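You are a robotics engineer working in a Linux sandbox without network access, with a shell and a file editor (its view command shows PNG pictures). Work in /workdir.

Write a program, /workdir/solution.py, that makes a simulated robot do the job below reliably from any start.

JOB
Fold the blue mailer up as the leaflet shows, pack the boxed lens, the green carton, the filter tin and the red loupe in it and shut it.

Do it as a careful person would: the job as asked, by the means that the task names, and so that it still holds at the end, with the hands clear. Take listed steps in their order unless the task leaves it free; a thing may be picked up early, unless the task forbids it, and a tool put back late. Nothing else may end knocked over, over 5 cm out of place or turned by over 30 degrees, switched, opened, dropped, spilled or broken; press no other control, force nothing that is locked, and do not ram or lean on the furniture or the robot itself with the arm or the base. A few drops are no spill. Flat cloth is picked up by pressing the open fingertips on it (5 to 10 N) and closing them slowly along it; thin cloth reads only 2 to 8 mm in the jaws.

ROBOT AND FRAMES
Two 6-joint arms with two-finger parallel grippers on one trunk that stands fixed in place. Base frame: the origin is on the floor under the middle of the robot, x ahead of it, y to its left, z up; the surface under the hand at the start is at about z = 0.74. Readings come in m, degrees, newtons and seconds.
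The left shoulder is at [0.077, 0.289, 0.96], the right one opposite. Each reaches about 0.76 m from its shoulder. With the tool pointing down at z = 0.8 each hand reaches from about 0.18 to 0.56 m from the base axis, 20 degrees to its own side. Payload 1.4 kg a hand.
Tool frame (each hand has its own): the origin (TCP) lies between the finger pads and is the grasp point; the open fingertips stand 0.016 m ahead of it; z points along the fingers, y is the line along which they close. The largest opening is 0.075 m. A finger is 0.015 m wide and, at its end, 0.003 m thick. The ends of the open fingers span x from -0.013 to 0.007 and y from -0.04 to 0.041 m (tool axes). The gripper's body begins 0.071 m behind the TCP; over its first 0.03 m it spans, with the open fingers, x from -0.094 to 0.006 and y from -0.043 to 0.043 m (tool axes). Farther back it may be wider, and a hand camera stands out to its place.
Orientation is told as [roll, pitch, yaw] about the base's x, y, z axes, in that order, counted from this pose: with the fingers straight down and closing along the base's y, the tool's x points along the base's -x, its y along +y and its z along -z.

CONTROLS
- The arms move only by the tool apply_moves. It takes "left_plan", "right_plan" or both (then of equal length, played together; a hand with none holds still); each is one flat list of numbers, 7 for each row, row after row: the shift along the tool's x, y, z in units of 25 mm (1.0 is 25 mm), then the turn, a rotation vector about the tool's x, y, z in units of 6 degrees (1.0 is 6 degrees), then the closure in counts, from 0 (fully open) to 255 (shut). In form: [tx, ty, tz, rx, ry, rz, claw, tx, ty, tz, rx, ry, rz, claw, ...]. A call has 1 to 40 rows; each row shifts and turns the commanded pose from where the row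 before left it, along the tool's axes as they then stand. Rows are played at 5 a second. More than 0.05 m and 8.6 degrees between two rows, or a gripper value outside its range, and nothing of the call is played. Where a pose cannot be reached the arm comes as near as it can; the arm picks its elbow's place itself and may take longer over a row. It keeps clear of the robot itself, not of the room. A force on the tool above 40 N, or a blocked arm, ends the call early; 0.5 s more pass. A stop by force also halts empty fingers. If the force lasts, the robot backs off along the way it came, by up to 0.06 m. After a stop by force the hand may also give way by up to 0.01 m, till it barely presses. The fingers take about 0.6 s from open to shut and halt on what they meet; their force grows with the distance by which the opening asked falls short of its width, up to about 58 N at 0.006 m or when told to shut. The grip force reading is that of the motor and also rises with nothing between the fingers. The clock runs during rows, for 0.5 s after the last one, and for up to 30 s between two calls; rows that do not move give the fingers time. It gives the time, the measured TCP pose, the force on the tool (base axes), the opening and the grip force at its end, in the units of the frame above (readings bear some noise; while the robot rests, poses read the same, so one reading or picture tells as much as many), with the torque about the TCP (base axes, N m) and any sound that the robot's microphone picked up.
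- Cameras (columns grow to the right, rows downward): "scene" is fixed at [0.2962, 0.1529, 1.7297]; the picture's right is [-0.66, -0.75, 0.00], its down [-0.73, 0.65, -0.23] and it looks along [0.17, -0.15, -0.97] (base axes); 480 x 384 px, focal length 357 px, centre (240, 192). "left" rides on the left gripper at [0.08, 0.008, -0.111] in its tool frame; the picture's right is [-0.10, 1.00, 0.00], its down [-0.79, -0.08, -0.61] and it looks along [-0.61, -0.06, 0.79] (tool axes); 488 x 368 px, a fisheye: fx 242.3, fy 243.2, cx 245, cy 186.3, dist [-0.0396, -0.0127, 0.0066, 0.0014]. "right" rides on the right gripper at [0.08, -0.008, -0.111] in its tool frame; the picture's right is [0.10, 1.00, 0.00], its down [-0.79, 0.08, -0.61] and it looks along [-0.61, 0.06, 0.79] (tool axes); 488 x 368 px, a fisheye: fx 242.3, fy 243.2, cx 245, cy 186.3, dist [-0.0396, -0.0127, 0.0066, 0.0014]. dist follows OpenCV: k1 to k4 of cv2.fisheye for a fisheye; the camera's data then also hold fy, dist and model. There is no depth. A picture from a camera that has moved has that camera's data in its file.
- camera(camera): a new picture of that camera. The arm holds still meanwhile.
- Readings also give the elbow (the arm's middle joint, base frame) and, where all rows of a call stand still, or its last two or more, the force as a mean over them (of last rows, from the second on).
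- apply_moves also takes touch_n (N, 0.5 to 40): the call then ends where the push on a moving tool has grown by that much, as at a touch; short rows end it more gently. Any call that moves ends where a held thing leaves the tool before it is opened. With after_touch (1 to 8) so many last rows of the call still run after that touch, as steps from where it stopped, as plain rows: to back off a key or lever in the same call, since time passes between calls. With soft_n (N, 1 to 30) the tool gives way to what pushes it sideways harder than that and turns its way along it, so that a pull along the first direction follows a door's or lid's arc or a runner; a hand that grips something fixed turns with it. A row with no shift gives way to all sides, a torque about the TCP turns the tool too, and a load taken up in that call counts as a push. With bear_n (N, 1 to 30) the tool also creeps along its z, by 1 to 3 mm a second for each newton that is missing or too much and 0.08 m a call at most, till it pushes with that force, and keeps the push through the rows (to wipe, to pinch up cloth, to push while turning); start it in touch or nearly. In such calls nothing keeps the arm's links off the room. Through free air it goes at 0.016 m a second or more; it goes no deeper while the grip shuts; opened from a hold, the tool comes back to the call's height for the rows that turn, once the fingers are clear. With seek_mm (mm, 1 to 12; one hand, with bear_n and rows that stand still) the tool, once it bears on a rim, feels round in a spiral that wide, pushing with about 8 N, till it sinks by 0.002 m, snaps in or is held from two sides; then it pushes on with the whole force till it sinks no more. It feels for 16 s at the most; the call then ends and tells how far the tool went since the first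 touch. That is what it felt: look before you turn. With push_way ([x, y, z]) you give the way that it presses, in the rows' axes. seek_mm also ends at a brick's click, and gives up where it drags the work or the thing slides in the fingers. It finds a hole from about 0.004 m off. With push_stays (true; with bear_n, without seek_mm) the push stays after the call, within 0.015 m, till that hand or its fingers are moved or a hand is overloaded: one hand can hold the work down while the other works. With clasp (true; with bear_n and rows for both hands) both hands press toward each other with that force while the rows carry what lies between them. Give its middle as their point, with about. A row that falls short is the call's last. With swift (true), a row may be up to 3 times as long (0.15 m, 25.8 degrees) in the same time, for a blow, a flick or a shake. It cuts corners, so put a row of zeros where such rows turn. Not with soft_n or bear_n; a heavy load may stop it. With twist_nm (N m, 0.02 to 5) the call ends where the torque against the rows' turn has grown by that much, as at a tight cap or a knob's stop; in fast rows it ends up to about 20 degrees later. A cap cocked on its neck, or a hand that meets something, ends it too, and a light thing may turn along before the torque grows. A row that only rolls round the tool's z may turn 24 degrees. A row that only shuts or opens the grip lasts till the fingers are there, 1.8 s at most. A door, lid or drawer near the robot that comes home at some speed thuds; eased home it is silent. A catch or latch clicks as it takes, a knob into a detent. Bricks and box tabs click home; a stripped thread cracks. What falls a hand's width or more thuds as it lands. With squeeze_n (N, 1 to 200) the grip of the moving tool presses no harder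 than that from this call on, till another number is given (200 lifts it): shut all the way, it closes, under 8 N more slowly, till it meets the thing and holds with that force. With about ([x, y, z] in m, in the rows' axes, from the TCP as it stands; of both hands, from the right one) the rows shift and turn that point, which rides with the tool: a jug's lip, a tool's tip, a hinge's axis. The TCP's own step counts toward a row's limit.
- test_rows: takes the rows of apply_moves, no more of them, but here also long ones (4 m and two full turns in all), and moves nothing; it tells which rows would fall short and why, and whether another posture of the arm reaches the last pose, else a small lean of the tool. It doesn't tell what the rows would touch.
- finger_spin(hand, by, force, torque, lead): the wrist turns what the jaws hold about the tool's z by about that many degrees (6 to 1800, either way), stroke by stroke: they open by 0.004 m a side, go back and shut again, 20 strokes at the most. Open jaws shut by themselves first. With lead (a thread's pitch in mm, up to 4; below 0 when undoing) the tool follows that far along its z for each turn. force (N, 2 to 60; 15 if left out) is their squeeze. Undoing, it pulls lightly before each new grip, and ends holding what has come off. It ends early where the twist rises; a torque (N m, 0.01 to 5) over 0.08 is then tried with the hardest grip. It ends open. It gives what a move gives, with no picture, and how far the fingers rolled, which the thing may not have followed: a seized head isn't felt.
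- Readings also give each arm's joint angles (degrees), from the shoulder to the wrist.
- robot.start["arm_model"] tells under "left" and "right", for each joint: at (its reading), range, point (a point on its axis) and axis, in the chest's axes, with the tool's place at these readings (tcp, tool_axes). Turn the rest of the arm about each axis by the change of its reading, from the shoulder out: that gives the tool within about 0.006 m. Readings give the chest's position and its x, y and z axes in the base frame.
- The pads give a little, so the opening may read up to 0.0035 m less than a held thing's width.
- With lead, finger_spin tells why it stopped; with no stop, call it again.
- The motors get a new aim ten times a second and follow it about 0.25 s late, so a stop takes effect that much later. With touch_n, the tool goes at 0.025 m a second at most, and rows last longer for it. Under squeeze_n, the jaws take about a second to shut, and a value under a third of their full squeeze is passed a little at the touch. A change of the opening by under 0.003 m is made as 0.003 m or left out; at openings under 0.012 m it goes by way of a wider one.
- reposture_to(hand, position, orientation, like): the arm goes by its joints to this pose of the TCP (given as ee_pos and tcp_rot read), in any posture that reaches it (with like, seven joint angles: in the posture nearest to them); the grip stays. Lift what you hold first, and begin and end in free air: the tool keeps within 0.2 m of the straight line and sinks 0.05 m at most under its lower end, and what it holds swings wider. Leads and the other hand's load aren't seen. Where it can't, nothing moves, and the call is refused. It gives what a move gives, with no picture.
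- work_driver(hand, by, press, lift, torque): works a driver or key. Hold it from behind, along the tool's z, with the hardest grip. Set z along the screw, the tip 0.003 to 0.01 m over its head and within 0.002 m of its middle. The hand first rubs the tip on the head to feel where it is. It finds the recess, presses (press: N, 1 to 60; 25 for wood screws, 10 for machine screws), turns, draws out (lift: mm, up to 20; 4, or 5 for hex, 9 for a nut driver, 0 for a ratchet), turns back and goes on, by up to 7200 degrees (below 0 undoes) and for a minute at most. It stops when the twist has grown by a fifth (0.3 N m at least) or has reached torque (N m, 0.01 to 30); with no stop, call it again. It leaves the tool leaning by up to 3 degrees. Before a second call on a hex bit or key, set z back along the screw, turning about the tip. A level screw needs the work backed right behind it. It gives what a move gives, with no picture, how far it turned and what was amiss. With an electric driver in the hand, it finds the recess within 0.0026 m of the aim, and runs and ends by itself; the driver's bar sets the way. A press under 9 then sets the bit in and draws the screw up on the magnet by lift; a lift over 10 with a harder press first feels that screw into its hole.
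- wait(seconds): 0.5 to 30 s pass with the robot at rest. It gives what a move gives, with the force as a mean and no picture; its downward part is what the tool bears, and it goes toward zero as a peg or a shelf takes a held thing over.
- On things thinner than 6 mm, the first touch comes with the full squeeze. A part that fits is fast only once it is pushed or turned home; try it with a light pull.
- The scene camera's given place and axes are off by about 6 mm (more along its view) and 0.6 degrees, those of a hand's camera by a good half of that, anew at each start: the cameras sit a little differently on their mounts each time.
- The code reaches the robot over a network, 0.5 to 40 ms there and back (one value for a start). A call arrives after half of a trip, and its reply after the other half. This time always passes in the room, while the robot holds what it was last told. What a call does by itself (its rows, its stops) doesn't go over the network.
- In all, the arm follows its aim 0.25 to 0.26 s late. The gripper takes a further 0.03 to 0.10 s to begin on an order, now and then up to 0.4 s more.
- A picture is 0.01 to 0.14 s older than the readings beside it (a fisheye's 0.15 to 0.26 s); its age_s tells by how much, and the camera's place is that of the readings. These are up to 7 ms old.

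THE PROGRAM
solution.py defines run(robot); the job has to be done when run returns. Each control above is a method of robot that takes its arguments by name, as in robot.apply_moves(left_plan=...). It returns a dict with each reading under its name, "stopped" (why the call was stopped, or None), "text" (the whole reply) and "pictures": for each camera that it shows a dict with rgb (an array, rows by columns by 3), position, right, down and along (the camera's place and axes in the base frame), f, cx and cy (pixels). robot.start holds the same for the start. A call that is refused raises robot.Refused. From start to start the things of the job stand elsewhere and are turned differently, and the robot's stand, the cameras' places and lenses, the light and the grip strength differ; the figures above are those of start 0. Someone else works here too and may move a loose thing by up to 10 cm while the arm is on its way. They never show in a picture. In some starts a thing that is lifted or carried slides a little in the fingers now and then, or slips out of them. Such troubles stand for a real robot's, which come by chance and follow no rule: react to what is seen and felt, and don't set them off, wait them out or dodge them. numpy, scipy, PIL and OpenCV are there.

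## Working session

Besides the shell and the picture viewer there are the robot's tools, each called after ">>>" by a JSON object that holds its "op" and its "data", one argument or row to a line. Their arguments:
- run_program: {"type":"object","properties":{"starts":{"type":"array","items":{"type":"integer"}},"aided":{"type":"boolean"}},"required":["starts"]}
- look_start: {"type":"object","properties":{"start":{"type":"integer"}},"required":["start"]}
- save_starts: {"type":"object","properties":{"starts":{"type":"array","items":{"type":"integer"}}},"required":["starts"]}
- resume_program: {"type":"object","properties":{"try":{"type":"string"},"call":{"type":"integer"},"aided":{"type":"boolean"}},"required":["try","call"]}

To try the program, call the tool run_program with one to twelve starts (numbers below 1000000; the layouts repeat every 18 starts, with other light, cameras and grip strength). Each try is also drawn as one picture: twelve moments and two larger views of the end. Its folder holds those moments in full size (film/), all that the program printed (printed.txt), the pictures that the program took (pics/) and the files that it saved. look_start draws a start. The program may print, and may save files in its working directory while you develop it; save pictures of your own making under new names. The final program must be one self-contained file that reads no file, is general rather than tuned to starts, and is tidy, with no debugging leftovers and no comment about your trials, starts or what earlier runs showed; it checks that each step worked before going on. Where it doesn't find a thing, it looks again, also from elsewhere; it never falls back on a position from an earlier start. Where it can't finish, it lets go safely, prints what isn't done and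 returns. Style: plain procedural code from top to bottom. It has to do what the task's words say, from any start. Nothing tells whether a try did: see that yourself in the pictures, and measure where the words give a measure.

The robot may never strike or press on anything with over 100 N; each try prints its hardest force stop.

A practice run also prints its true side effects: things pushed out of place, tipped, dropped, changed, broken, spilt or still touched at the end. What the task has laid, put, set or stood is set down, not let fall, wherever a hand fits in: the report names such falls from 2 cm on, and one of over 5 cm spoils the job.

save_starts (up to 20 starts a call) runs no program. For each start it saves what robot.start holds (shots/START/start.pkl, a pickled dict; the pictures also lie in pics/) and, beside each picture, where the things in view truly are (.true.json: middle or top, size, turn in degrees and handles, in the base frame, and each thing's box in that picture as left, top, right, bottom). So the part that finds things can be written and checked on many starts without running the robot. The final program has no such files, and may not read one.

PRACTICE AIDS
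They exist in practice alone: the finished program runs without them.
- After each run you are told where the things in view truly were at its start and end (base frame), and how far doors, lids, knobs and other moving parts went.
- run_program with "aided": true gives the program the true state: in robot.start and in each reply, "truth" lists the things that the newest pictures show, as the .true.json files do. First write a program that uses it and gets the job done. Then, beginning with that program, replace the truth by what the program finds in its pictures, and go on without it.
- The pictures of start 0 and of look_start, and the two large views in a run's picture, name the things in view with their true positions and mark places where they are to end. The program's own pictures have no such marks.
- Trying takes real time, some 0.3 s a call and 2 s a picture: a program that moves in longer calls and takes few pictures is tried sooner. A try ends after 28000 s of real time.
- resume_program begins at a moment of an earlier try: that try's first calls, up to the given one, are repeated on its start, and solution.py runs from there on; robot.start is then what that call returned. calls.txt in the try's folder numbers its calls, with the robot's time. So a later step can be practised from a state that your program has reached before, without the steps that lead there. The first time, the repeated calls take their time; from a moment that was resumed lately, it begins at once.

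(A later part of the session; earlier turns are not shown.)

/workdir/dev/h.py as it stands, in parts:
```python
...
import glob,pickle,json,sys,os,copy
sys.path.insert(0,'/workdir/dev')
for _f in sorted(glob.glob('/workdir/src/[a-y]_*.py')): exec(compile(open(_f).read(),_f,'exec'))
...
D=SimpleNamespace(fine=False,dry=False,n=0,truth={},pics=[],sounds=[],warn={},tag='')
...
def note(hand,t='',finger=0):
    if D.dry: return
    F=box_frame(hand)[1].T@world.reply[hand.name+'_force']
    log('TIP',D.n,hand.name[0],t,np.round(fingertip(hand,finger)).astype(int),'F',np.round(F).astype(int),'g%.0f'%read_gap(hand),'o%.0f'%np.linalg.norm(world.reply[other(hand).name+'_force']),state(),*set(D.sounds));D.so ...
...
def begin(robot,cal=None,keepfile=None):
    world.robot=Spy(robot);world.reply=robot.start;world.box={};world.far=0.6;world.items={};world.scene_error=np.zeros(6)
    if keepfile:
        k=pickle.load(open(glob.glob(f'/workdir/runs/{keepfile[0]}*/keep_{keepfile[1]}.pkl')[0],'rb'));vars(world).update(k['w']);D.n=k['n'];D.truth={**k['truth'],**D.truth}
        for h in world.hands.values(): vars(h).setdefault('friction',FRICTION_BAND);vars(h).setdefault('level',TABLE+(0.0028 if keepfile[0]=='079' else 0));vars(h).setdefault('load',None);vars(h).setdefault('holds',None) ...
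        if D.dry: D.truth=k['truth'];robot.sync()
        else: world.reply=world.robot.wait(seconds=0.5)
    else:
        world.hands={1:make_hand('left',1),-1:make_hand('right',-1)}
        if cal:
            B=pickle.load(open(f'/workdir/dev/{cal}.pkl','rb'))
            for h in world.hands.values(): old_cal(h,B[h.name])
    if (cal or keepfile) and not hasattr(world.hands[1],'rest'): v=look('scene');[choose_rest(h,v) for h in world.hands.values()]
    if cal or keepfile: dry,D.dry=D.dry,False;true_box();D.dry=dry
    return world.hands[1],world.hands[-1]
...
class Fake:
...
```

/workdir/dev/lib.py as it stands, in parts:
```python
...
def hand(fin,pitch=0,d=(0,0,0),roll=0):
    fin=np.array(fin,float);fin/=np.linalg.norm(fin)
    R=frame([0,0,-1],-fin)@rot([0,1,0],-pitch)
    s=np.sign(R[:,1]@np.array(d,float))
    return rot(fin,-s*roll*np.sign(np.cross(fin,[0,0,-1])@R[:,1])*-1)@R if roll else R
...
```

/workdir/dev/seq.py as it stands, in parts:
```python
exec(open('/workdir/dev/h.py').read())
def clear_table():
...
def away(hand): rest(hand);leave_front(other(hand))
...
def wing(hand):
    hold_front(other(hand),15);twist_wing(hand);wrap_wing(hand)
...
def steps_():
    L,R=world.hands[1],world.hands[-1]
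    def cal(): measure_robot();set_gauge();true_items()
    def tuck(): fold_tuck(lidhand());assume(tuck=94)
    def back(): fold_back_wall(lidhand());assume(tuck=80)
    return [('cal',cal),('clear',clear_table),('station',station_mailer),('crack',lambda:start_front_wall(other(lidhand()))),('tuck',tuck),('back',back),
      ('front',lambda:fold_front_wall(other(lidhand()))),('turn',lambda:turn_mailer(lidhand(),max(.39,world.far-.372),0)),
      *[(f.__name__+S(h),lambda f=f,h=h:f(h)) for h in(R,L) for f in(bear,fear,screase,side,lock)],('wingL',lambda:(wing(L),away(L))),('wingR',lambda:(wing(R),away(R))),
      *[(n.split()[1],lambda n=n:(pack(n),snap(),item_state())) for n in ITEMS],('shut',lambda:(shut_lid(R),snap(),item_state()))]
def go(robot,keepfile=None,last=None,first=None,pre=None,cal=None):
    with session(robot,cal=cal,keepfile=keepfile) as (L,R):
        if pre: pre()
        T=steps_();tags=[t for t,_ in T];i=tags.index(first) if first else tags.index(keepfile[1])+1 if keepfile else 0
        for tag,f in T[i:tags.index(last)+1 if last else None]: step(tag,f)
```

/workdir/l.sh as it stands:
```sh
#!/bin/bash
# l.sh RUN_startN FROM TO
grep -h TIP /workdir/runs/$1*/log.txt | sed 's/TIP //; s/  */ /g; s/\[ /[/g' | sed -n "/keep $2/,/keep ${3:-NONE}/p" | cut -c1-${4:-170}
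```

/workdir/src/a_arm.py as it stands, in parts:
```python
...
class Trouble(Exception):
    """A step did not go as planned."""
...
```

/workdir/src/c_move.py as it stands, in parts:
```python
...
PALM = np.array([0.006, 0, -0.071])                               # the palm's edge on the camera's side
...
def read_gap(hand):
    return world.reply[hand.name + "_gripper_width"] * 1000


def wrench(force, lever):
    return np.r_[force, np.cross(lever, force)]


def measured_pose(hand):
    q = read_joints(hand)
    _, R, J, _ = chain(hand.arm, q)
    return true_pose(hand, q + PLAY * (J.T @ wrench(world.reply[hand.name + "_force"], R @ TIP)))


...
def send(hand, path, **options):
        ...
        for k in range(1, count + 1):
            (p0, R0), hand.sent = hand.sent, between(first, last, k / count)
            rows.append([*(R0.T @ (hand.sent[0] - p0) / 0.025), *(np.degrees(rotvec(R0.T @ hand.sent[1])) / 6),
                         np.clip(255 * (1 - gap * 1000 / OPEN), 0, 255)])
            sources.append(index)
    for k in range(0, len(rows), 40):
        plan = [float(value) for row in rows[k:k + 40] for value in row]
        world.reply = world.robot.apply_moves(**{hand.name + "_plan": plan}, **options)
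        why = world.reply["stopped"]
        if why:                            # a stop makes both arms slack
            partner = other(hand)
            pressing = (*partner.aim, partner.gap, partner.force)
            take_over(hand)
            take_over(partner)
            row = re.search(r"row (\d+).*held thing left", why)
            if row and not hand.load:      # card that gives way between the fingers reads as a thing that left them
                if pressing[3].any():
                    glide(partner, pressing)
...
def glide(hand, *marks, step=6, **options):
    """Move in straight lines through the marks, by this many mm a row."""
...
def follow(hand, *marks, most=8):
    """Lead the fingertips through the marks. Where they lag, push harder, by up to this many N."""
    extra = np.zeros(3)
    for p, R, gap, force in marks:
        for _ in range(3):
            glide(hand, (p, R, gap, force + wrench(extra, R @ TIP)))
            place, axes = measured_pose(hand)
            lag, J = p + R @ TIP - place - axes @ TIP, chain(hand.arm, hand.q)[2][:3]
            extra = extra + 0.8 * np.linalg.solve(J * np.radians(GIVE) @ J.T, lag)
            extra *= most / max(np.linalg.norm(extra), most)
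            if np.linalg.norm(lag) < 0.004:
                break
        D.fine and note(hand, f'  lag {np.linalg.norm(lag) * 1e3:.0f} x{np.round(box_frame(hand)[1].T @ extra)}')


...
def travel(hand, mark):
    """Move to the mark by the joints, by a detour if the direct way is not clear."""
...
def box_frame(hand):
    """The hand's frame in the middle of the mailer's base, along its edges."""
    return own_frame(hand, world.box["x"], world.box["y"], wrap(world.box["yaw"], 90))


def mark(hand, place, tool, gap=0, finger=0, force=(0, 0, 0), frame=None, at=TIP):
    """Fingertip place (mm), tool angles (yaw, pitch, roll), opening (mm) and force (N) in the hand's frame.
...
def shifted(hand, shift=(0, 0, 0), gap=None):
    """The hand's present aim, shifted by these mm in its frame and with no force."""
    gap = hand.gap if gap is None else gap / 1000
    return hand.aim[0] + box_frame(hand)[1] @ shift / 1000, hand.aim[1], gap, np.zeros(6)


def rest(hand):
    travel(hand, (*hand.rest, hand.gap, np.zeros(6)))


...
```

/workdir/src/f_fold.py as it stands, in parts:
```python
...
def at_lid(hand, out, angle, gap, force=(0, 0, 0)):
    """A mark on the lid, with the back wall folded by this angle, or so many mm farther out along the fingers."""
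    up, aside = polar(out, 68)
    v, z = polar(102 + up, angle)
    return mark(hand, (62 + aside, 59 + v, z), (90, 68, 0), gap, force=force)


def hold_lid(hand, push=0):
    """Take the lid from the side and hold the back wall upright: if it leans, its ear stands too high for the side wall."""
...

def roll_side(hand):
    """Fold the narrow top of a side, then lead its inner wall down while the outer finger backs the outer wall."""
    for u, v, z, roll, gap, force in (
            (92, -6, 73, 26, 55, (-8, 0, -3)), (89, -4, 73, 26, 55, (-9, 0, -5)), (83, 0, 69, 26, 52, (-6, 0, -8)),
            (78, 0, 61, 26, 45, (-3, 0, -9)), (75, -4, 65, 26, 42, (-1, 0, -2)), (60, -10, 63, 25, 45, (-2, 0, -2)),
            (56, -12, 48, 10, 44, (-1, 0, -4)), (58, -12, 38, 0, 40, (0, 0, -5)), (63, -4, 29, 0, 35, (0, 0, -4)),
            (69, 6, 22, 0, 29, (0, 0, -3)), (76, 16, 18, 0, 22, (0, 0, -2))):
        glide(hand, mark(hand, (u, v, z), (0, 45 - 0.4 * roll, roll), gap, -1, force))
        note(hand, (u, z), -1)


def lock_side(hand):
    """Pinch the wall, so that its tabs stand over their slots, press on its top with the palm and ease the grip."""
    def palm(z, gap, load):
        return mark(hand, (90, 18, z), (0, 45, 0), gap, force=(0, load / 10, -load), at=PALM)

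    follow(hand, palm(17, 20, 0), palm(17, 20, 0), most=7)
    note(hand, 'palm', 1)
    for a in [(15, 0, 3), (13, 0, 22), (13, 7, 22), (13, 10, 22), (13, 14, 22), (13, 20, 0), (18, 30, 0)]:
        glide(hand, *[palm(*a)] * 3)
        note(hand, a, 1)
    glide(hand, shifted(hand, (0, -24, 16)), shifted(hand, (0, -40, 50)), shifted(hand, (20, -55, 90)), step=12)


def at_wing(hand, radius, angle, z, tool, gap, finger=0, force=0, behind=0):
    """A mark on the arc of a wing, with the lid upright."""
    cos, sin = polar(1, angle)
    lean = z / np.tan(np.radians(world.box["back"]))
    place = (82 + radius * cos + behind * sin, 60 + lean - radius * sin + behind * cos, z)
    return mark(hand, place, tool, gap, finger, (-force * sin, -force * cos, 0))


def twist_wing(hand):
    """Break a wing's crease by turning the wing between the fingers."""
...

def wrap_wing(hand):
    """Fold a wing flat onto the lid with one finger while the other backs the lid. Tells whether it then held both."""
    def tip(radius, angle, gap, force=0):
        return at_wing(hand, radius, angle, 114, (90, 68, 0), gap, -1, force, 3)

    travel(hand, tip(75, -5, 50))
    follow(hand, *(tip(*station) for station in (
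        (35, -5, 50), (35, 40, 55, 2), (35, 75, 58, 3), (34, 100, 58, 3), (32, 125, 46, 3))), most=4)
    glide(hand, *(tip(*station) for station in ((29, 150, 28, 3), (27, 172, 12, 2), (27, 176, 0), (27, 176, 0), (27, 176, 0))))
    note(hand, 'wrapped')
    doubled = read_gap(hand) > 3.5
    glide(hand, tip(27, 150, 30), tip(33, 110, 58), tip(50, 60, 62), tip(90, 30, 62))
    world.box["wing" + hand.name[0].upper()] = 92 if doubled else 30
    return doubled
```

```bash
cd /workdir
cat > /tmp/e.py <<'E'
import sys;sys.path.insert(0,'/workdir/dev');from ed import *
f='/workdir/src/f_fold.py'
sub(f,"""(58, -12, 38, 0, 40, (0, 0, -5)), (63, -4, 29, 0, 35, (0, 0, -4)),
            (69, 6, 22, 0, 29, (0, 0, -3)), (76, 16, 18, 0, 22, (0, 0, -2))):""","""(58, -12, 38, 0, 40, (0, 0, -5)), (62, -4, 28, 0, 36, (0, 0, -2)),
            (68, 6, 22, 0, 30, (0, 0, -1)), (76, 16, 20, 0, 22, (0, 0, 0))):""")
fun(f,'lock_side','''def lock_side(hand):
    """Bear on the wall's top with the palm, pinch the wall and ease the grip, till its tabs click into their slots."""
    def palm(z, gap, load):
        return mark(hand, (90, 22, z), (0, 46, 0), gap, force=(0, load / 10, -load), at=PALM)

    follow(hand, palm(19, 20, 0), palm(19, 20, 0), most=7)
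    note(hand, 'palm', 1)
    for _ in range(3):
        for station in ((8, 17, 0), (8, 17, 8), (8, 0, 8), (8, 0, 18), (8, 7, 18), (8, 11, 18), (8, 11, 22), (8, 11, 4)):
            glide(hand, *[palm(*station)] * 3, step=3)
            note(hand, station, 1)
        if world.clicks:
            break
    glide(hand, *[palm(12, 20, 0)] * 2, *[palm(20, 30, 0)] * 2)
    glide(hand, shifted(hand, (0, -24, 16)), shifted(hand, (0, -40, 50)), shifted(hand, (20, -55, 90)), step=12)
''')
sub('/workdir/src/c_move.py','''        why = world.reply["stopped"]
''','''        world.clicks += "click" in world.reply["text"]
        why = world.reply["stopped"]
''')
sub('/workdir/dev/seq.py',"    roll_side(hand)\n","    world.clicks=0;roll_side(hand)\n")
sub('/workdir/dev/h.py',"world.scene_error=np.zeros(6)\n","world.scene_error=np.zeros(6);world.clicks=0\n")
sub(f,"""    glide(hand, *(tip(*station) for station in ((29, 150, 28, 3), (27, 172, 12, 2), (27, 176, 0), (27, 176, 0), (27, 176, 0))))
""","""    for station in ((29, 150, 28, 3), (27, 172, 12, 2), (27, 176, 0), (27, 176, 0), (27, 176, 0)):
        glide(hand, tip(*station)); note(hand, station, -1)
""")
sub('/workdir/src/c_move.py',"x{np.round(box_frame(hand)[1].T @ extra)}')","x{np.round(box_frame(hand)[1].T @ extra)}', -1)")
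E
python3 /tmp/e.py; cat > solution.py <<'E'
exec(open('/workdir/dev/seq.py').read())
def run(robot):
    go(robot,('098_start5','sideL'),last='wingL',pre=lambda:setattr(D,'fine',True))
if __name__=='__main__': run(Fake(5))
E
cd /tmp && python3 /workdir/solution.py; cd /workdir; ./l.sh 097_start14 lockL NONE 150
```

```text
  near ('lockL', 'l', 'innerL') (-12, array([90, 18, 13]))
  near ('lockL', 'l', 'tuck') (2, array([ 78, -12,  44]))
  near ('lockL', 'r', 'wingR') (-7, array([ 64,  62, 102]))
  near ('lockL', 'r', 'lid') (-8, array([ 62,  63, 102]))
  near ('wingL', 'r', 'front') (-7, array([ 30, -58,  25]))
  near ('wingL', 'l', 'wingL') (-12, array([ 56,  69, 114]))
== keep lockL call 561 Y=-5
565 r front [36 -64 19] F [2 -2 18] g2 o1 X=388
568 l turned [92 40 119] F [2 -3 4] g2 o16 wingL=60
572 l wrapped [58 60 98] F [1 0 0] g0 o17 back=88 lid=5 wingL=30
== keep wingL call 578 back=91 lid=2
582 l front [32 -64 21] F [-2 -2 16] g2 o1 X=385
585 r turned [95 36 118] F [0 1 -1] g2 o17 wingR=60
589 r wrapped [60 56 101] F [3 0 2] g6 o17 back=89 wingR=172
== keep wingR call 595 lid=-1 wingR=91Traceback (most recent call last):
  File "/tmp/e.py", line 3, in <module>
    sub(f,"""(58, -12, 38, 0, 40, (0, 0, -5)), (63, -4, 29, 0, 35, (0, 0, -4)),
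    ~~~^^^^^^^^^^^^^^^^^^^^^^^^^^^^^^^^^^^^^^^^^^^^^^^^^^^^^^^^^^^^^^^^^^^^^^^^
                (69, 6, 22, 0, 29, (0, 0, -3)), (76, 16, 18, 0, 22, (0, 0, -2))):""","""(58, -12, 38, 0, 40, (0, 0, -5)), (62, -4, 28, 0, 36, (0, 0, -2)),
                ^^^^^^^^^^^^^^^^^^^^^^^^^^^^^^^^^^^^^^^^^^^^^^^^^^^^^^^^^^^^^^^^^^^^^^^^^^^^^^^^^^^^^^^^^^^^^^^^^^^^^^^^^^^^^^^^^^^^^^^^^^^^^^^^^^^^^^^^^^
                (68, 6, 22, 0, 30, (0, 0, -1)), (76, 16, 20, 0, 22, (0, 0, 0))):""")
                ^^^^^^^^^^^^^^^^^^^^^^^^^^^^^^^^^^^^^^^^^^^^^^^^^^^^^^^^^^^^^^^^^^^^
  File "/workdir/dev/ed.py", line 2, in sub
    f='/workdir/'+f;s=open(f).read();assert s.count(a)>=1,(f,a);open(f,'w').write(s.replace(a,b) if n==0 else s.replace(a,b,n))
                      ~~~~^^^
FileNotFoundError: [Errno 2] No such file or directory: '/workdir//workdir/src/f_fold.py'
```

>>> {"op": "resume_program", "data": {
  "try": "098_start5",
  "call": 565,
  "aided": true
}}

```text
start 5: the program ran to its end; ended at 1234 s after 58 calls; force stops 0; side effects: none; picture: runs/099_start5/film.png
truly, at the start (base frame, m): blue mailer middle [0.414, 0.017, 0.741], turned -122.0 degrees; boxed lens middle [0.407, 0.265, 0.753], turned -54.0 degrees; blue mailer inside top [0.417, 0.015, 0.743], turned -122.0 degrees; green carton middle [0.369, 0.437, 0.751], turned -39.0 degrees; filter tin middle [0.473, -0.269, 0.75], turned -14.0 degrees; red loupe middle [0.615, -0.27, 0.754], turned 93.0 degrees; blue mailer right wall top middle [0.332, -0.114, 0.741], turned to 0.0 degrees (shut 90.0, open 0.0); blue mailer right outer wall middle [0.349, -0.087, 0.741], turned to -0.0 degrees (shut 90.0, open 0.0); blue mailer right inner wall middle [0.315, -0.141, 0.741], turned to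 0.0 degrees (shut 90.0, open 0.0); blue mailer right front ear middle [0.279, -0.035, 0.741], turned to -0.0 degrees (shut 90.0, open 0.0); blue mailer right back ear middle [0.426, -0.127, 0.741], turned to 0.0 degrees (shut 90.0, open 0.0); blue mailer left front ear middle [0.401, 0.162, 0.741], turned to -0.0 degrees (shut 90.0, open 0.0); blue mailer front wall middle [0.339, 0.064, 0.741], turned to 0.0 degrees (shut 90.0, open 0.0); blue mailer left wall top middle [0.495, 0.149, 0.741], turned to 0.0 degrees (shut 90.0, open 0.0); blue mailer back wall middle [0.489, -0.029, 0.741], turned to -0.0 degrees (shut 90.0, open 0.0); blue mailer left outer wall middle [0.478, 0.122, 0.741], turned to -0.0 degrees (shut 90.0, open 0.0)
truly, at the end (base frame, m): blue mailer middle [0.403, 0.002, 0.741], turned -91.0 degrees; boxed lens middle [0.504, 0.404, 0.753], turned -30.0 degrees; blue mailer inside top [0.407, 0.002, 0.743], turned -91.0 degrees; green carton middle [0.369, 0.437, 0.751], turned -39.0 degrees; filter tin middle [0.454, -0.4, 0.75], turned 66.0 degrees; red loupe middle [0.381, -0.392, 0.754], turned 78.0 degrees; blue mailer left lid wing middle [0.446, 0.102, 0.857], turned to 27.7 degrees (shut 90.0, open 0.0); blue mailer right lid wing middle [0.453, -0.102, 0.858], turned to -0.2 degrees (shut 90.0, open 0.0); blue mailer left wall top middle [0.404, 0.093, 0.799], turned to 92.7 degrees (shut 90.0, open 0.0); blue mailer right wall top middle [0.401, -0.088, 0.799], turned to 93.5 degrees (shut 90.0, open 0.0); blue mailer left front ear middle [0.372, 0.093, 0.769], turned to 89.5 degrees (shut 90.0, open 0.0); blue mailer right front ear middle [0.369, -0.087, 0.769], turned to 89.5 degrees (shut 90.0, open 0.0); blue mailer left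 outer wall middle [0.405, 0.096, 0.771], turned to 89.5 degrees (shut 90.0, open 0.0); blue mailer right outer wall middle [0.401, -0.091, 0.771], turned to 89.5 degrees (shut 90.0, open 0.0); blue mailer left inner wall middle [0.404, 0.089, 0.771], turned to 86.6 degrees (shut 90.0, open 0.0); blue mailer right inner wall middle [0.401, -0.084, 0.771], turned to 85.8 degrees (shut 90.0, open 0.0)
truly, parts that move: blue mailer right wall top turns from 90 (shut) to 0 (open) degrees: 0 at the start, -0.1 to 98 on the way, 93.5 at the end; blue mailer right outer wall turns from 90 (shut) to 0 (open) degrees: -0 at the start, -1 to 90.7 on the way, 89.5 at the end; blue mailer right inner wall turns from 90 (shut) to 0 (open) degrees: 0 at the start, -0.1 to 109.6 on the way, 85.8 at the end; blue mailer right front ear turns from 90 (shut) to 0 (open) degrees: -0 at the start, -77.4 to 171 on the way, 89.5 at the end; blue mailer right back ear turns from 90 (shut) to 0 (open) degrees: 0 at the start, -0.1 to 162.5 on the way, 89.5 at the end; blue mailer left front ear turns from 90 (shut) to 0 (open) degrees: -0 at the start, -77.4 to 169.7 on the way, 89.5 at the end; blue mailer front wall turns from 90 (shut) to 0 (open) degrees: 0 at the start, 0 to 161.5 on the way, 90.6 at the end; blue mailer left wall top turns from 90 (shut) to 0 (open) degrees: 0 at the start, 0 to 99.4 on the way, 92.7 at the end
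```

```bash
cd /workdir; sed -i "s#'/workdir/src/#'src/#g; s#'/workdir/dev/seq#'dev/seq#; s#'/workdir/dev/h.py#'dev/h.py#" /tmp/e.py; python3 /tmp/e.py && cd /tmp && python3 /workdir/solution.py
```

```text
  near ('lockL', 'l', 'innerL') (-13, array([81, -1, 26]))
  near ('lockL', 'l', 'tuck') (2, array([ 78, -12,  44]))
  near ('lockL', 'r', 'wingR') (-7, array([ 64,  62, 102]))
  near ('lockL', 'r', 'lid') (-8, array([ 62,  63, 102]))
  near ('wingL', 'r', 'front') (-7, array([ 30, -58,  25]))
  near ('wingL', 'l', 'wingL') (-12, array([ 56,  69, 114]))
```

>>> {"op": "resume_program", "data": {
  "try": "098_start5",
  "call": 565,
  "aided": true
}}

```text
start 5: the program ran to its end; ended at 1155 s after 28 calls; force stops 1, the hardest at 40 N; side effects: mailer lid is still touched; mailer right dust is still touched; picture: runs/100_start5/film.png
truly, at the start (base frame, m): blue mailer middle [0.414, 0.017, 0.741], turned -122.0 degrees; boxed lens middle [0.407, 0.265, 0.753], turned -54.0 degrees; blue mailer inside top [0.417, 0.015, 0.743], turned -122.0 degrees; green carton middle [0.369, 0.437, 0.751], turned -39.0 degrees; filter tin middle [0.473, -0.269, 0.75], turned -14.0 degrees; red loupe middle [0.615, -0.27, 0.754], turned 93.0 degrees; blue mailer right wall top middle [0.332, -0.114, 0.741], turned to 0.0 degrees (shut 90.0, open 0.0); blue mailer right outer wall middle [0.349, -0.087, 0.741], turned to -0.0 degrees (shut 90.0, open 0.0); blue mailer right inner wall middle [0.315, -0.141, 0.741], turned to 0.0 degrees (shut 90.0, open 0.0); blue mailer right front ear middle [0.279, -0.035, 0.741], turned to -0.0 degrees (shut 90.0, open 0.0); blue mailer right back ear middle [0.426, -0.127, 0.741], turned to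 0.0 degrees (shut 90.0, open 0.0); blue mailer left front ear middle [0.401, 0.162, 0.741], turned to -0.0 degrees (shut 90.0, open 0.0); blue mailer front wall middle [0.339, 0.064, 0.741], turned to 0.0 degrees (shut 90.0, open 0.0); blue mailer left wall top middle [0.495, 0.149, 0.741], turned to 0.0 degrees (shut 90.0, open 0.0); blue mailer back wall middle [0.489, -0.029, 0.741], turned to -0.0 degrees (shut 90.0, open 0.0); blue mailer left outer wall middle [0.478, 0.122, 0.741], turned to -0.0 degrees (shut 90.0, open 0.0)
truly, at the end (base frame, m): blue mailer middle [0.405, 0.002, 0.742], turned -92.0 degrees; boxed lens middle [0.504, 0.404, 0.753], turned -30.0 degrees; blue mailer inside top [0.409, 0.002, 0.743], turned -92.0 degrees; green carton middle [0.369, 0.437, 0.751], turned -39.0 degrees; filter tin middle [0.454, -0.4, 0.75], turned 66.0 degrees; red loupe middle [0.381, -0.392, 0.754], turned 78.0 degrees; blue mailer left inner wall middle [0.407, 0.089, 0.771], turned to 87.1 degrees (shut 90.0, open 0.0); blue mailer left outer wall middle [0.407, 0.096, 0.771], turned to 89.5 degrees (shut 90.0, open 0.0); blue mailer right lid wing middle [0.462, -0.103, 0.859], turned to 1.0 degrees (shut 90.0, open 0.0); blue mailer left wall top middle [0.407, 0.092, 0.8], turned to 92.1 degrees (shut 90.0, open 0.0); blue mailer left front ear middle [0.375, 0.093, 0.77], turned to 89.5 degrees (shut 90.0, open 0.0); blue mailer lid middle [0.465, 0.0, 0.858], turned to 0.9 degrees (shut 90.0, open 0.0); blue mailer right wall top middle [0.402, -0.088, 0.8], turned to 93.6 degrees (shut 90.0, open 0.0); blue mailer back wall middle [0.465, 0.001, 0.771], turned to 88.8 degrees (shut 90.0, open 0.0); blue mailer right inner wall middle [0.403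, -0.084, 0.771], turned to 85.7 degrees (shut 90.0, open 0.0); blue mailer right outer wall middle [0.402, -0.091, 0.771], turned to 89.5 degrees (shut 90.0, open 0.0)
truly, parts that move: blue mailer right wall top turns from 90 (shut) to 0 (open) degrees: 0 at the start, 0 to 93.6 on the way, 93.6 at the end; blue mailer right outer wall turns from 90 (shut) to 0 (open) degrees: -0 at the start, -0 to 89.5 on the way, 89.5 at the end; blue mailer right inner wall turns from 90 (shut) to 0 (open) degrees: 0 at the start, 0 to 85.7 on the way, 85.7 at the end; blue mailer right front ear turns from 90 (shut) to 0 (open) degrees: -0 at the start, -0 to -0 on the way, -0 at the end; blue mailer right back ear turns from 90 (shut) to 0 (open) degrees: 0 at the start, 0 to 0 on the way, 0 at the end; blue mailer left front ear turns from 90 (shut) to 0 (open) degrees: -0 at the start, -0 to 96.9 on the way, 89.5 at the end; blue mailer front wall turns from 90 (shut) to 0 (open) degrees: 0 at the start, 0 to 90.6 on the way, 90.6 at the end; blue mailer left wall top turns from 90 (shut) to 0 (open) degrees: 0 at the start, 0 to 98.8 on the way, 92.1 at the end
```

```bash
cd /workdir; grep -h TIP runs/100*/log.txt | sed 's/TIP //; s/  */ /g; s/\[ /[/g' | cut -c1-140 | tail -n +8
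```

```text
574 l (58, 38) [56 -20 30] F [0 1 2] g41 o14 innerL=39
575 l (62, 28) [60 -15 20] F [-1 -2 2] g36 o15 innerL=49
576 l (68, 22) [66 -2 16] F [0 -2 2] g30 o13 fearL=90 outerL=90 innerL=56
ODD 577 stopped in row 2 (left hand): the held thing left the tool; the commanded pose is now the measured one
579 l (76, 20) [76 11 17] F [1 -2 0] g22 o11 topL=81 innerL=85
582 l lag 5 x[1. 4. -1.] [79 20 15] F [-1 -5 1] g18 o12 lid=2 topL=77 innerL=92 X=404 Y=2
585 l lag 10 x[2. -4. 5.] [79 31 22] F [-1 1 0] g21 o11 topL=79 innerL=90
585 l palm [100 31 22] F [-1 1 0] g21 o11 
ODD 586 stopped in row 6 (left hand): the held thing left the tool; the commanded pose is now the measured one
588 l (8, 17, 0) [95 31 17] F [1 -1 5] g17 o13 topL=76 innerL=94
589 l (8, 17, 8) [95 32 17] F [1 -1 9] g17 o12 
590 l (8, 0, 8) [94 32 16] F [0 -1 9] g8 o12 topL=73 innerL=107
591 l (8, 0, 18) [95 32 16] F [1 -3 20] g8 o11 
592 l (8, 7, 18) [96 31 14] F [1 -4 18] g9 o11 topL=79 innerL=101
ODD 593 stopped in row 2 (left hand): the force on the tool passed its limit at 40 N (the readings are from after the stop); the commanded p
FAIL Trouble the left arm was stopped: stopped in row 2 (left hand): the force on the tool passed its limit at 40 N (the readings are from a
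```

```bash
cd /workdir; cat > /tmp/e.py <<'E'
import sys;sys.path.insert(0,'/workdir/dev');from ed import *
f='src/f_fold.py'
fun(f,'lock_side','''def lock_side(hand):
    """Pinch the wall and ease the grip, so that its tabs find their slots. Then press on its top with the palm."""
    def palm(z, gap, load):
        return mark(hand, (90, 18, z), (0, 46, 0), gap, force=(0, 0, -load), at=PALM)

    follow(hand, palm(20, 20, 0), most=5)
    note(hand, 'palm', 1)
    for _ in range(3):
        for station in ((15, 17, 0), (15, 0, 3), (15, 7, 3), (15, 11, 3), (15, 11, 8), (15, 11, 13), (15, 11, 18), (15, 11, 22), (15, 11, 26), (15, 11, 4)):
            glide(hand, *[palm(*station)] * 3, step=3)
            p, R = measured_pose(hand)
            note(hand, (station, round(np.degrees(np.arccos(-R[2, 2]))), np.round(box_frame(hand)[1].T @ (p + R @ PALM - box_frame(hand)[0]) * 1000)), 1)
        if world.clicks:
            break
    glide(hand, *[palm(18, 20, 0)] * 2, *[palm(22, 30, 0)] * 2)
    glide(hand, shifted(hand, (0, -24, 16)), shifted(hand, (0, -40, 50)), shifted(hand, (20, -55, 90)), step=12)
''')
E
python3 /tmp/e.py; cat > g.sh <<'E'
#!/bin/bash
# g.sh [skip]: TIP lines of the newest run
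grep -h TIP $(ls -d /workdir/runs/* | tail -1)/log.txt | sed 's/TIP //; s/  */ /g; s/\[ /[/g; s/array//g; s/\.,/,/g' | cut -c1-${2:-140} | tail -n +${1:-1}
E
chmod +x g.sh
```

```text
(no output)
```

>>> {"op": "resume_program", "data": {
  "try": "098_start5",
  "call": 565,
  "aided": true
}}

```text
start 5: the program ran to its end; ended at 1246 s after 68 calls; force stops 0; side effects: none; picture: runs/101_start5/film.png
truly, at the start (base frame, m): blue mailer middle [0.414, 0.017, 0.741], turned -122.0 degrees; boxed lens middle [0.407, 0.265, 0.753], turned -54.0 degrees; blue mailer inside top [0.417, 0.015, 0.743], turned -122.0 degrees; green carton middle [0.369, 0.437, 0.751], turned -39.0 degrees; filter tin middle [0.473, -0.269, 0.75], turned -14.0 degrees; red loupe middle [0.615, -0.27, 0.754], turned 93.0 degrees; blue mailer right wall top middle [0.332, -0.114, 0.741], turned to 0.0 degrees (shut 90.0, open 0.0); blue mailer right outer wall middle [0.349, -0.087, 0.741], turned to -0.0 degrees (shut 90.0, open 0.0); blue mailer right inner wall middle [0.315, -0.141, 0.741], turned to 0.0 degrees (shut 90.0, open 0.0); blue mailer right front ear middle [0.279, -0.035, 0.741], turned to -0.0 degrees (shut 90.0, open 0.0); blue mailer right back ear middle [0.426, -0.127, 0.741], turned to 0.0 degrees (shut 90.0, open 0.0); blue mailer left front ear middle [0.401, 0.162, 0.741], turned to -0.0 degrees (shut 90.0, open 0.0); blue mailer front wall middle [0.339, 0.064, 0.741], turned to 0.0 degrees (shut 90.0, open 0.0); blue mailer left wall top middle [0.495, 0.149, 0.741], turned to 0.0 degrees (shut 90.0, open 0.0); blue mailer back wall middle [0.489, -0.029, 0.741], turned to -0.0 degrees (shut 90.0, open 0.0); blue mailer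 left outer wall middle [0.478, 0.122, 0.741], turned to -0.0 degrees (shut 90.0, open 0.0)
truly, at the end (base frame, m): blue mailer middle [0.404, 0.002, 0.741], turned -91.0 degrees; boxed lens middle [0.504, 0.404, 0.753], turned -30.0 degrees; blue mailer inside top [0.408, 0.002, 0.743], turned -91.0 degrees; filter tin middle [0.454, -0.4, 0.75], turned 66.0 degrees; red loupe middle [0.381, -0.392, 0.754], turned 78.0 degrees; blue mailer right lid wing middle [0.454, -0.102, 0.858], turned to -0.4 degrees (shut 90.0, open 0.0); blue mailer left lid wing middle [0.448, 0.102, 0.857], turned to 27.5 degrees (shut 90.0, open 0.0); blue mailer right wall top middle [0.402, -0.088, 0.799], turned to 93.5 degrees (shut 90.0, open 0.0); blue mailer left wall top middle [0.406, 0.092, 0.799], turned to 91.1 degrees (shut 90.0, open 0.0); blue mailer left front ear middle [0.373, 0.093, 0.769], turned to 89.5 degrees (shut 90.0, open 0.0); blue mailer right outer wall middle [0.402, -0.091, 0.771], turned to 89.5 degrees (shut 90.0, open 0.0); blue mailer left outer wall middle [0.406, 0.096, 0.771], turned to 89.5 degrees (shut 90.0, open 0.0); blue mailer right inner wall middle [0.402, -0.084, 0.771], turned to 85.8 degrees (shut 90.0, open 0.0); blue mailer left inner wall middle [0.405, 0.088, 0.771], turned to 88.2 degrees (shut 90.0, open 0.0); blue mailer tuck flap middle [0.424, 0.002, 0.914], turned to 82.1 degrees (shut 90.0, open 0.0); blue mailer front wall middle [0.345, 0.003, 0.77], turned to 90.9 degrees (shut 90.0, open 0.0)
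truly, parts that move: blue mailer right wall top turns from 90 (shut) to 0 (open) degrees: 0 at the start, 0 to 93.6 on the way, 93.5 at the end; blue mailer right outer wall turns from 90 (shut) to 0 (open) degrees: -0 at the start, -0 to 89.6 on the way, 89.5 at the end; blue mailer right inner wall turns from 90 (shut) to 0 (open) degrees: 0 at the start, 0 to 85.8 on the way, 85.8 at the end; blue mailer right front ear turns from 90 (shut) to 0 (open) degrees: -0 at the start, -0 to -0 on the way, -0 at the end; blue mailer right back ear turns from 90 (shut) to 0 (open) degrees: 0 at the start, 0 to 0 on the way, 0 at the end; blue mailer left front ear turns from 90 (shut) to 0 (open) degrees: -0 at the start, -0 to 97 on the way, 89.5 at the end; blue mailer front wall turns from 90 (shut) to 0 (open) degrees: 0 at the start, 0 to 91.3 on the way, 90.9 at the end; blue mailer left wall top turns from 90 (shut) to 0 (open) degrees: 0 at the start, 0 to 99.5 on the way, 91.1 at the end
```

```bash
cd /workdir; ./g.sh 10
```

```text
576 l (68, 22) [66 -4 16] F [0 -2 2] g30 o14 innerL=57
ODD 577 stopped in row 2 (left hand): the held thing left the tool; the commanded pose is now the measured one
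579 l (76, 20) [74 11 16] F [-2 -2 0] g22 o11 fearL=90 outerL=89 topL=81 innerL=85 X=404 Y=2
582 l lag 7 x[2. 3. -0.] [77 12 17] F [-3 -1 -2] g19 o12 topL=79 innerL=90
582 l palm [96 12 17] F [-3 -1 -2] g19 o12 
ODD 583 stopped in row 4 (left hand): the held thing left the tool; the commanded pose is now the measured one
585 l ((15, 17, 0), 45, ([90, -49, 74.])) [97 12 15] F [2 -7 6] g17 o13 topL=75 innerL=95
586 l ((15, 0, 3), 45, ([92, -49, 73.])) [97 13 15] F [1 -7 8] g8 o12 innerL=105
587 l ((15, 7, 3), 45, ([92, -48, 73.])) [97 13 15] F [2 -7 9] g9 o12 
588 l ((15, 11, 3), 44, ([92, -49, 66.])) [97 12 7] F [-1 -1 0] g11 o12 lid=2 topL=81 innerL=99 heard: click, click click, click
589 l ((15, 11, 8), 44, ([92, -49, 65.])) [97 12 6] F [-1 -2 6] g11 o12 
590 l ((15, 11, 13), 45, ([92, -48, 65.])) [97 13 7] F [-1 -1 11] g11 o11 
591 l ((15, 11, 18), 45, ([91, -48, 64.])) [97 14 6] F [-1 -1 15] g11 o12 topL=91 innerL=89
592 l ((15, 11, 22), 45, ([92, -48, 64.])) [97 14 6] F [-1 -2 22] g11 o13 
593 l ((15, 11, 26), 45, ([92, -48, 64.])) [98 13 6] F [-1 -2 23] g11 o11 
594 l ((15, 11, 4), 45, ([91, -49, 64.])) [97 12 5] F [0 -3 6] g11 o12 
== keep lockL call 601 wingR=-0
resync right 6 6
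606 r front [34 -61 21] F [1 -2 16] g2 o1 
609 l turned [94 38 119] F [3 -3 3] g2 o15 wingL=59
612 l lag 3 x[-0. 0. 0.] [118 67 112] F [1 1 0] g50 o16 wingL=28
613 l lag 4 x[-0. 1. 1.] [110 38 112] F [1 2 -1] g56 o15 back=91 lid=4 wingL=38
616 l lag 3 x[-2. -1. -1.] [96 31 115] F [4 2 1] g59 o17 lid=13 wingL=50
619 l lag 14 x[-2. -4. -1.] [84 40 115] F [6 5 1] g58 o18 lid=16 wingL=31
622 l lag 8 x[-0. -4. -1.] [65 41 117] F [3 3 2] g45 o17 tuck=82 wingL=28
623 l (29, 150, 28, 3) [60 58 119] F [1 -2 0] g28 o14 lid=7
624 l (27, 172, 12, 2) [57 66 118] F [0 -1 1] g12 o16 
625 l (27, 176, 0) [58 59 110] F [1 2 0] g0 o15 
626 l (27, 176, 0) [58 60 110] F [0 3 -1] g0 o16 
627 l (27, 176, 0) [58 59 110] F [0 1 -1] g0 o15 
627 l wrapped [58 59 110] F [0 1 -1] g0 o15 
== keep wingL call 633 lid=5
```

```bash
cd /workdir; cat > /tmp/e.py <<'E'
import sys;sys.path.insert(0,'/workdir/dev');from ed import *
f='src/f_fold.py'
fun(f,'lock_side','''def lock_side(hand):
    """Pinch the wall and ease the grip, so that its tabs find their slots. Then press on its top with the palm."""
    def palm(z, gap, load):
        return mark(hand, (90, 20, z), (0, 46, 0), gap, force=(0, 0, -load), at=PALM)

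    follow(hand, palm(20, 20, 0), most=5)
    note(hand, 'palm', 1)
    for _ in range(3):
        glide(hand, *(palm(15, gap, load) for gap, load in ((17, 0), (0, 3), (7, 3), (11, 3), (14, 3)) for _ in range(3)), step=3)
        note(hand, 'eased', 1)
        glide(hand, *(palm(15, 14, load) for load in (6, 9, 12, 15, 18, 20, 22, 22, 22, 3)))
        note(hand, 'pressed', 1)
        if world.clicks:
            break
    glide(hand, *[palm(18, 20, 0)] * 2, *[palm(22, 30, 0)] * 2)
    glide(hand, shifted(hand, (0, -24, 16)), shifted(hand, (0, -40, 50)), shifted(hand, (20, -55, 90)), step=12)
''')
fun(f,'wrap_wing','''def by_wing(hand, radius, angle, gap, force=0):
    """A mark for the front fingertip behind a wing."""
    return at_wing(hand, radius, angle, 106, (90, 68, 0), gap, -1, force, 3)


def wrap_wing(hand):
    """Fold a wing flat onto the lid with one finger while the other backs the lid, and keep hold of both."""
    travel(hand, by_wing(hand, 75, -5, 50))
    follow(hand, *(by_wing(hand, *station) for station in (
        (34, -5, 50), (33, 40, 55, 2), (33, 75, 58, 3), (32, 100, 58, 3), (31, 125, 46, 3))), most=4)
    for station in ((29, 150, 28, 3), (27, 172, 12, 2), (27, 176, 0), (27, 176, 0), (27, 176, 0)):
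        glide(hand, by_wing(hand, *station)); note(hand, station, -1)
    if read_gap(hand) < 3.5 and not D.dry:
        raise Trouble("a wing slipped off the finger")
    glide(hand, (*hand.aim, 0, wrench(-12 * Z, hand.aim[1] @ TIP)))


def leave_wing(hand):
    glide(hand, *(by_wing(hand, *station) for station in ((27, 176, 0), (27, 150, 30), (33, 110, 58), (50, 60, 62), (90, 30, 62))))
    world.box["wing" + hand.name[0].upper()] = 92
    rest(hand)


def fold_wings():
    left, right = world.hands.values()
    hold_lid(right)
    twist_wing(left)
    wrap_wing(left)
    glide(right, at_lid(right, 0, 88, 0), *[at_lid(right, 0, 88, 40)] * 3)
    glide(right, at_lid(right, 95, 88, 40), step=12)
    twist_wing(right)
    wrap_wing(right)
    leave_wing(left)
    leave_wing(right)
''')
sub('dev/seq.py',"('wingL',lambda:(wing(L),away(L))),('wingR',lambda:(wing(R),away(R))),","('wings',fold_wings),")
E
python3 /tmp/e.py; sed -i "s/last='wingL',//" solution.py; cd /tmp && python3 /workdir/solution.py
```

```text
  near ('lockL', 'l', 'innerL') (-13, array([81, -1, 26]))
  near ('lockL', 'l', 'tuck') (2, array([ 78, -12,  44]))
  near ('lockL', 'r', 'wingR') (-7, array([ 64,  62, 102]))
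  near ('lockL', 'r', 'lid') (-8, array([ 62,  63, 102]))
  near ('wings', 'r', 'wingR') (-12, array([ 58,  61, 106]))
  near ('wings', 'r', 'lid') (-7, array([ 62,  63, 102]))
  near ('wings', 'l', 'wingL') (-11, array([ 58,  61, 106]))
  near ('loupe', 'r', 'tuck') (2, array([33, 33, 10]))
  near ('tin', 'r', 'wingL') (4, array([-35, -24,  12]))
  near ('carton', 'l', 'tuck') (3, array([-29, -27,  73]))
  near ('shut', 'r', 'tuck') (-10, array([  0, -10, 122]))
```

>>> {"op": "resume_program", "data": {
  "try": "098_start5",
  "call": 565,
  "aided": true
}}

```text
start 5: the program ran to its end; ended at 1446 s after 131 calls; force stops 0; side effects: none; picture: runs/102_start5/film.png
truly, at the start (base frame, m): blue mailer middle [0.414, 0.017, 0.741], turned -122.0 degrees; boxed lens middle [0.407, 0.265, 0.753], turned -54.0 degrees; blue mailer inside top [0.417, 0.015, 0.743], turned -122.0 degrees; green carton middle [0.369, 0.437, 0.751], turned -39.0 degrees; filter tin middle [0.473, -0.269, 0.75], turned -14.0 degrees; red loupe middle [0.615, -0.27, 0.754], turned 93.0 degrees; blue mailer right wall top middle [0.332, -0.114, 0.741], turned to 0.0 degrees (shut 90.0, open 0.0); blue mailer right outer wall middle [0.349, -0.087, 0.741], turned to -0.0 degrees (shut 90.0, open 0.0); blue mailer right inner wall middle [0.315, -0.141, 0.741], turned to 0.0 degrees (shut 90.0, open 0.0); blue mailer right front ear middle [0.279, -0.035, 0.741], turned to -0.0 degrees (shut 90.0, open 0.0); blue mailer right back ear middle [0.426, -0.127, 0.741], turned to 0.0 degrees (shut 90.0, open 0.0); blue mailer left front ear middle [0.401, 0.162, 0.741], turned to -0.0 degrees (shut 90.0, open 0.0); blue mailer front wall middle [0.339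, 0.064, 0.741], turned to 0.0 degrees (shut 90.0, open 0.0); blue mailer left wall top middle [0.495, 0.149, 0.741], turned to 0.0 degrees (shut 90.0, open 0.0); blue mailer back wall middle [0.489, -0.029, 0.741], turned to -0.0 degrees (shut 90.0, open 0.0); blue mailer left outer wall middle [0.478, 0.122, 0.741], turned to -0.0 degrees (shut 90.0, open 0.0)
truly, at the end (base frame, m): blue mailer middle [0.42, 0.009, 0.741], turned -90.0 degrees; boxed lens middle [0.449, 0.038, 0.756], turned -92.0 degrees; blue mailer inside top [0.424, 0.009, 0.743], turned -90.0 degrees; green carton middle [0.4, -0.018, 0.754], turned -91.0 degrees; filter tin middle [0.402, 0.043, 0.753], turned 146.0 degrees; red loupe middle [0.456, -0.023, 0.757], turned 63.0 degrees; blue mailer left wall top middle [0.419, 0.099, 0.799], turned to 90.9 degrees (shut 90.0, open 0.0); blue mailer left lid wing middle [0.458, 0.091, 0.859], turned to 90.9 degrees (shut 90.0, open 0.0); blue mailer left outer wall middle [0.419, 0.103, 0.771], turned to 89.5 degrees (shut 90.0, open 0.0); blue mailer right wall top middle [0.42, -0.081, 0.799], turned to 93.5 degrees (shut 90.0, open 0.0); blue mailer left inner wall middle [0.419, 0.096, 0.771], turned to 88.4 degrees (shut 90.0, open 0.0); blue mailer right lid wing middle [0.459, -0.072, 0.859], turned to 92.4 degrees (shut 90.0, open 0.0); blue mailer right outer wall middle [0.42, -0.084, 0.771], turned to 89.5 degrees (shut 90.0, open 0.0); blue mailer right inner wall middle [0.42, -0.077, 0.771], turned to 85.8 degrees (shut 90.0, open 0.0); blue mailer tuck flap middle [0.456, 0.009, 0.921], turned to 74.8 degrees (shut 90.0, open 0.0); blue mailer front wall middle [0.361, 0.009, 0.77], turned to 90.5 degrees (shut 90.0, open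 0.0)
truly, parts that move: blue mailer right wall top turns from 90 (shut) to 0 (open) degrees: 0 at the start, 0 to 93.6 on the way, 93.5 at the end; blue mailer right outer wall turns from 90 (shut) to 0 (open) degrees: -0 at the start, -0 to 89.5 on the way, 89.5 at the end; blue mailer right inner wall turns from 90 (shut) to 0 (open) degrees: 0 at the start, 0 to 85.8 on the way, 85.8 at the end; blue mailer right front ear turns from 90 (shut) to 0 (open) degrees: -0 at the start, -0 to -0 on the way, -0 at the end; blue mailer right back ear turns from 90 (shut) to 0 (open) degrees: 0 at the start, 0 to 0 on the way, 0 at the end; blue mailer left front ear turns from 90 (shut) to 0 (open) degrees: -0 at the start, -0 to 96.9 on the way, 89.5 at the end; blue mailer front wall turns from 90 (shut) to 0 (open) degrees: 0 at the start, 0 to 90.6 on the way, 90.5 at the end; blue mailer left wall top turns from 90 (shut) to 0 (open) degrees: 0 at the start, 0 to 98.6 on the way, 90.9 at the end
```

```bash
cd /workdir; ./g.sh 12 | grep -v -E "grip|lifted|keep (loupe|lens|tin)"
```

```text
579 l (76, 20) [77 -4 12] F [1 -10 6] g21 o10 outerL=90 topL=79 innerL=88
ODD 582 stopped in row 1 (left hand): the held thing left the tool; the commanded pose is now the measured one
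584 l lag 14 x[1. 2. -1.] [78 32 27] F [0 -1 0] g20 o11 outerL=89 topL=82 innerL=83 X=404 Y=2
584 l palm [98 32 26] F [0 -1 0] g20 o11 
585 l eased [95 26 17] F [0 1 1] g14 o12 topL=70 innerL=105
586 l pressed [96 21 9] F [0 0 3] g14 o12 
587 l eased [97 18 8] F [-1 1 1] g14 o12 lid=2 topL=80 innerL=100
588 l pressed [99 18 7] F [0 -1 1] g14 o13 topL=91 innerL=88 click, click heard: click, click
== keep lockL call 595 wingR=-0
598 r lid [64 62 96] F [0 0 13] g2 o0 wingR=1 X=407 Y=6 tilt=2
601 l turned [94 47 121] F [-1 3 0] g2 o13 lid=5 wingL=60 tilt=4
604 l lag 2 x[-0. 0. 0.] [116 69 105] F [1 1 0] g50 o11 wingL=28
605 l lag 2 x[-0. -0. 0.] [110 48 105] F [2 3 0] g54 o16 wingL=49
608 l lag 4 x[3. 1. 1.] [90 33 107] F [3 1 -1] g57 o13 wingL=95
610 l lag 1 x[1. 0. 1.] [80 32 105] F [2 1 0] g57 o12 wingL=111
611 l lag 3 x[1. -0. 0.] [68 39 107] F [1 -1 0] g46 o12 wingL=132
612 l (29, 150, 28, 3) [61 52 107] F [2 -1 0] g28 o11 wingL=158
613 l (27, 172, 12, 2) [59 58 107] F [3 -4 2] g13 o12 wingL=168
614 l (27, 176, 0) [59 61 107] F [3 3 2] g6 o13 lid=7 wingL=172 tilt=6
615 l (27, 176, 0) [59 61 107] F [2 2 2] g6 o14 
616 l (27, 176, 0) [59 61 107] F [3 3 2] g6 o13 
622 r turned [92 43 116] F [0 1 0] g2 o14 lid=4 wingR=61 Y=4 tilt=3
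627 r lag 3 x[-0. 1. 2.] [116 69 103] F [1 -2 -1] g50 o13 wingR=28 X=409 yaw=-89
629 r lag 3 x[1. -1. 2.] [108 46 108] F [2 2 -1] g56 o14 wingR=50
632 r lag 4 x[3. 1. 1.] [91 30 107] F [0 2 0] g59 o13 wingR=86
635 r lag 5 x[1. -0. 1.] [77 27 106] F [2 -2 0] g59 o12 wingR=106
636 r lag 3 x[1. -1. 1.] [67 39 107] F [3 0 0] g46 o13 wingR=128
637 r (29, 150, 28, 3) [61 52 107] F [2 -2 1] g28 o13 wingR=152 Y=2
638 r (27, 172, 12, 2) [58 60 105] F [1 -4 0] g12 o12 lid=5 wingR=168
639 r (27, 176, 0) [58 62 105] F [3 2 2] g6 o14 wingR=172
640 r (27, 176, 0) [58 62 105] F [4 2 2] g6 o14 
641 r (27, 176, 0) [58 61 105] F [3 2 3] g6 o14 
== keep wings call 647 lid=1 wingR=104 wingL=103 X=420 Y=9 tilt=0
red loupe 36.003873399679875 right 20 43
resync right 6 6
656 r set [33 32 11] F [1 -2 0] g35 o1 
657 r out [32 -17 110] F [1 1 -1] g44 o1 wingR=96
items loupe[-30 32 14] -27 t0 lens[397 78 10] 60 t0 tin[-407 31 7] -24 t0 carton[429 -57 8] 51 t0
boxed lens 45.7 left 59.77569851220849 43
668 l set [29 30 13] F [1 -2 2] g51 o1 wingL=101
669 l out [29 -20 109] F [0 0 0] g58 o1 wingL=95
items loupe[-30 32 14] -27 t0 lens[31 25 13] -2 t0 tin[-407 31 7] -24 t0 carton[430 -57 8] 51 t0
filter tin 47.3 right -80 27
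680 r set [-34 -21 9] F [2 -1 0] g44 o1 tuck=94
681 r out [-35 -31 110] F [0 0 0] g51 o0 tuck=76 wingL=91
items loupe[-31 32 14] -27 t0 lens[30 25 13] -2 t0 tin[36 -22 10] 57 t0 carton[430 -55 8] 51 t0
green carton 47.3 left 50.77569851220849 27
692 l set [-28 -19 11] F [0 -1 0] g55 o1 tuck=94
693 l out [-27 -30 108] F [0 -1 -1] g62 o2 tuck=75 wingR=92
items loupe[-30 32 14] -27 t0 lens[31 24 13] -2 t0 tin[35 -23 10] 56 t0 carton[-26 -24 11] -1 t0
== keep carton call 696 
FAIL Trouble a pose is out of the right arm's reach | travel:208 < shut_lid:106 < <lambda>:35 < step:134 | l:[355. -126. 171.] F[0.3, -0.1, 
```

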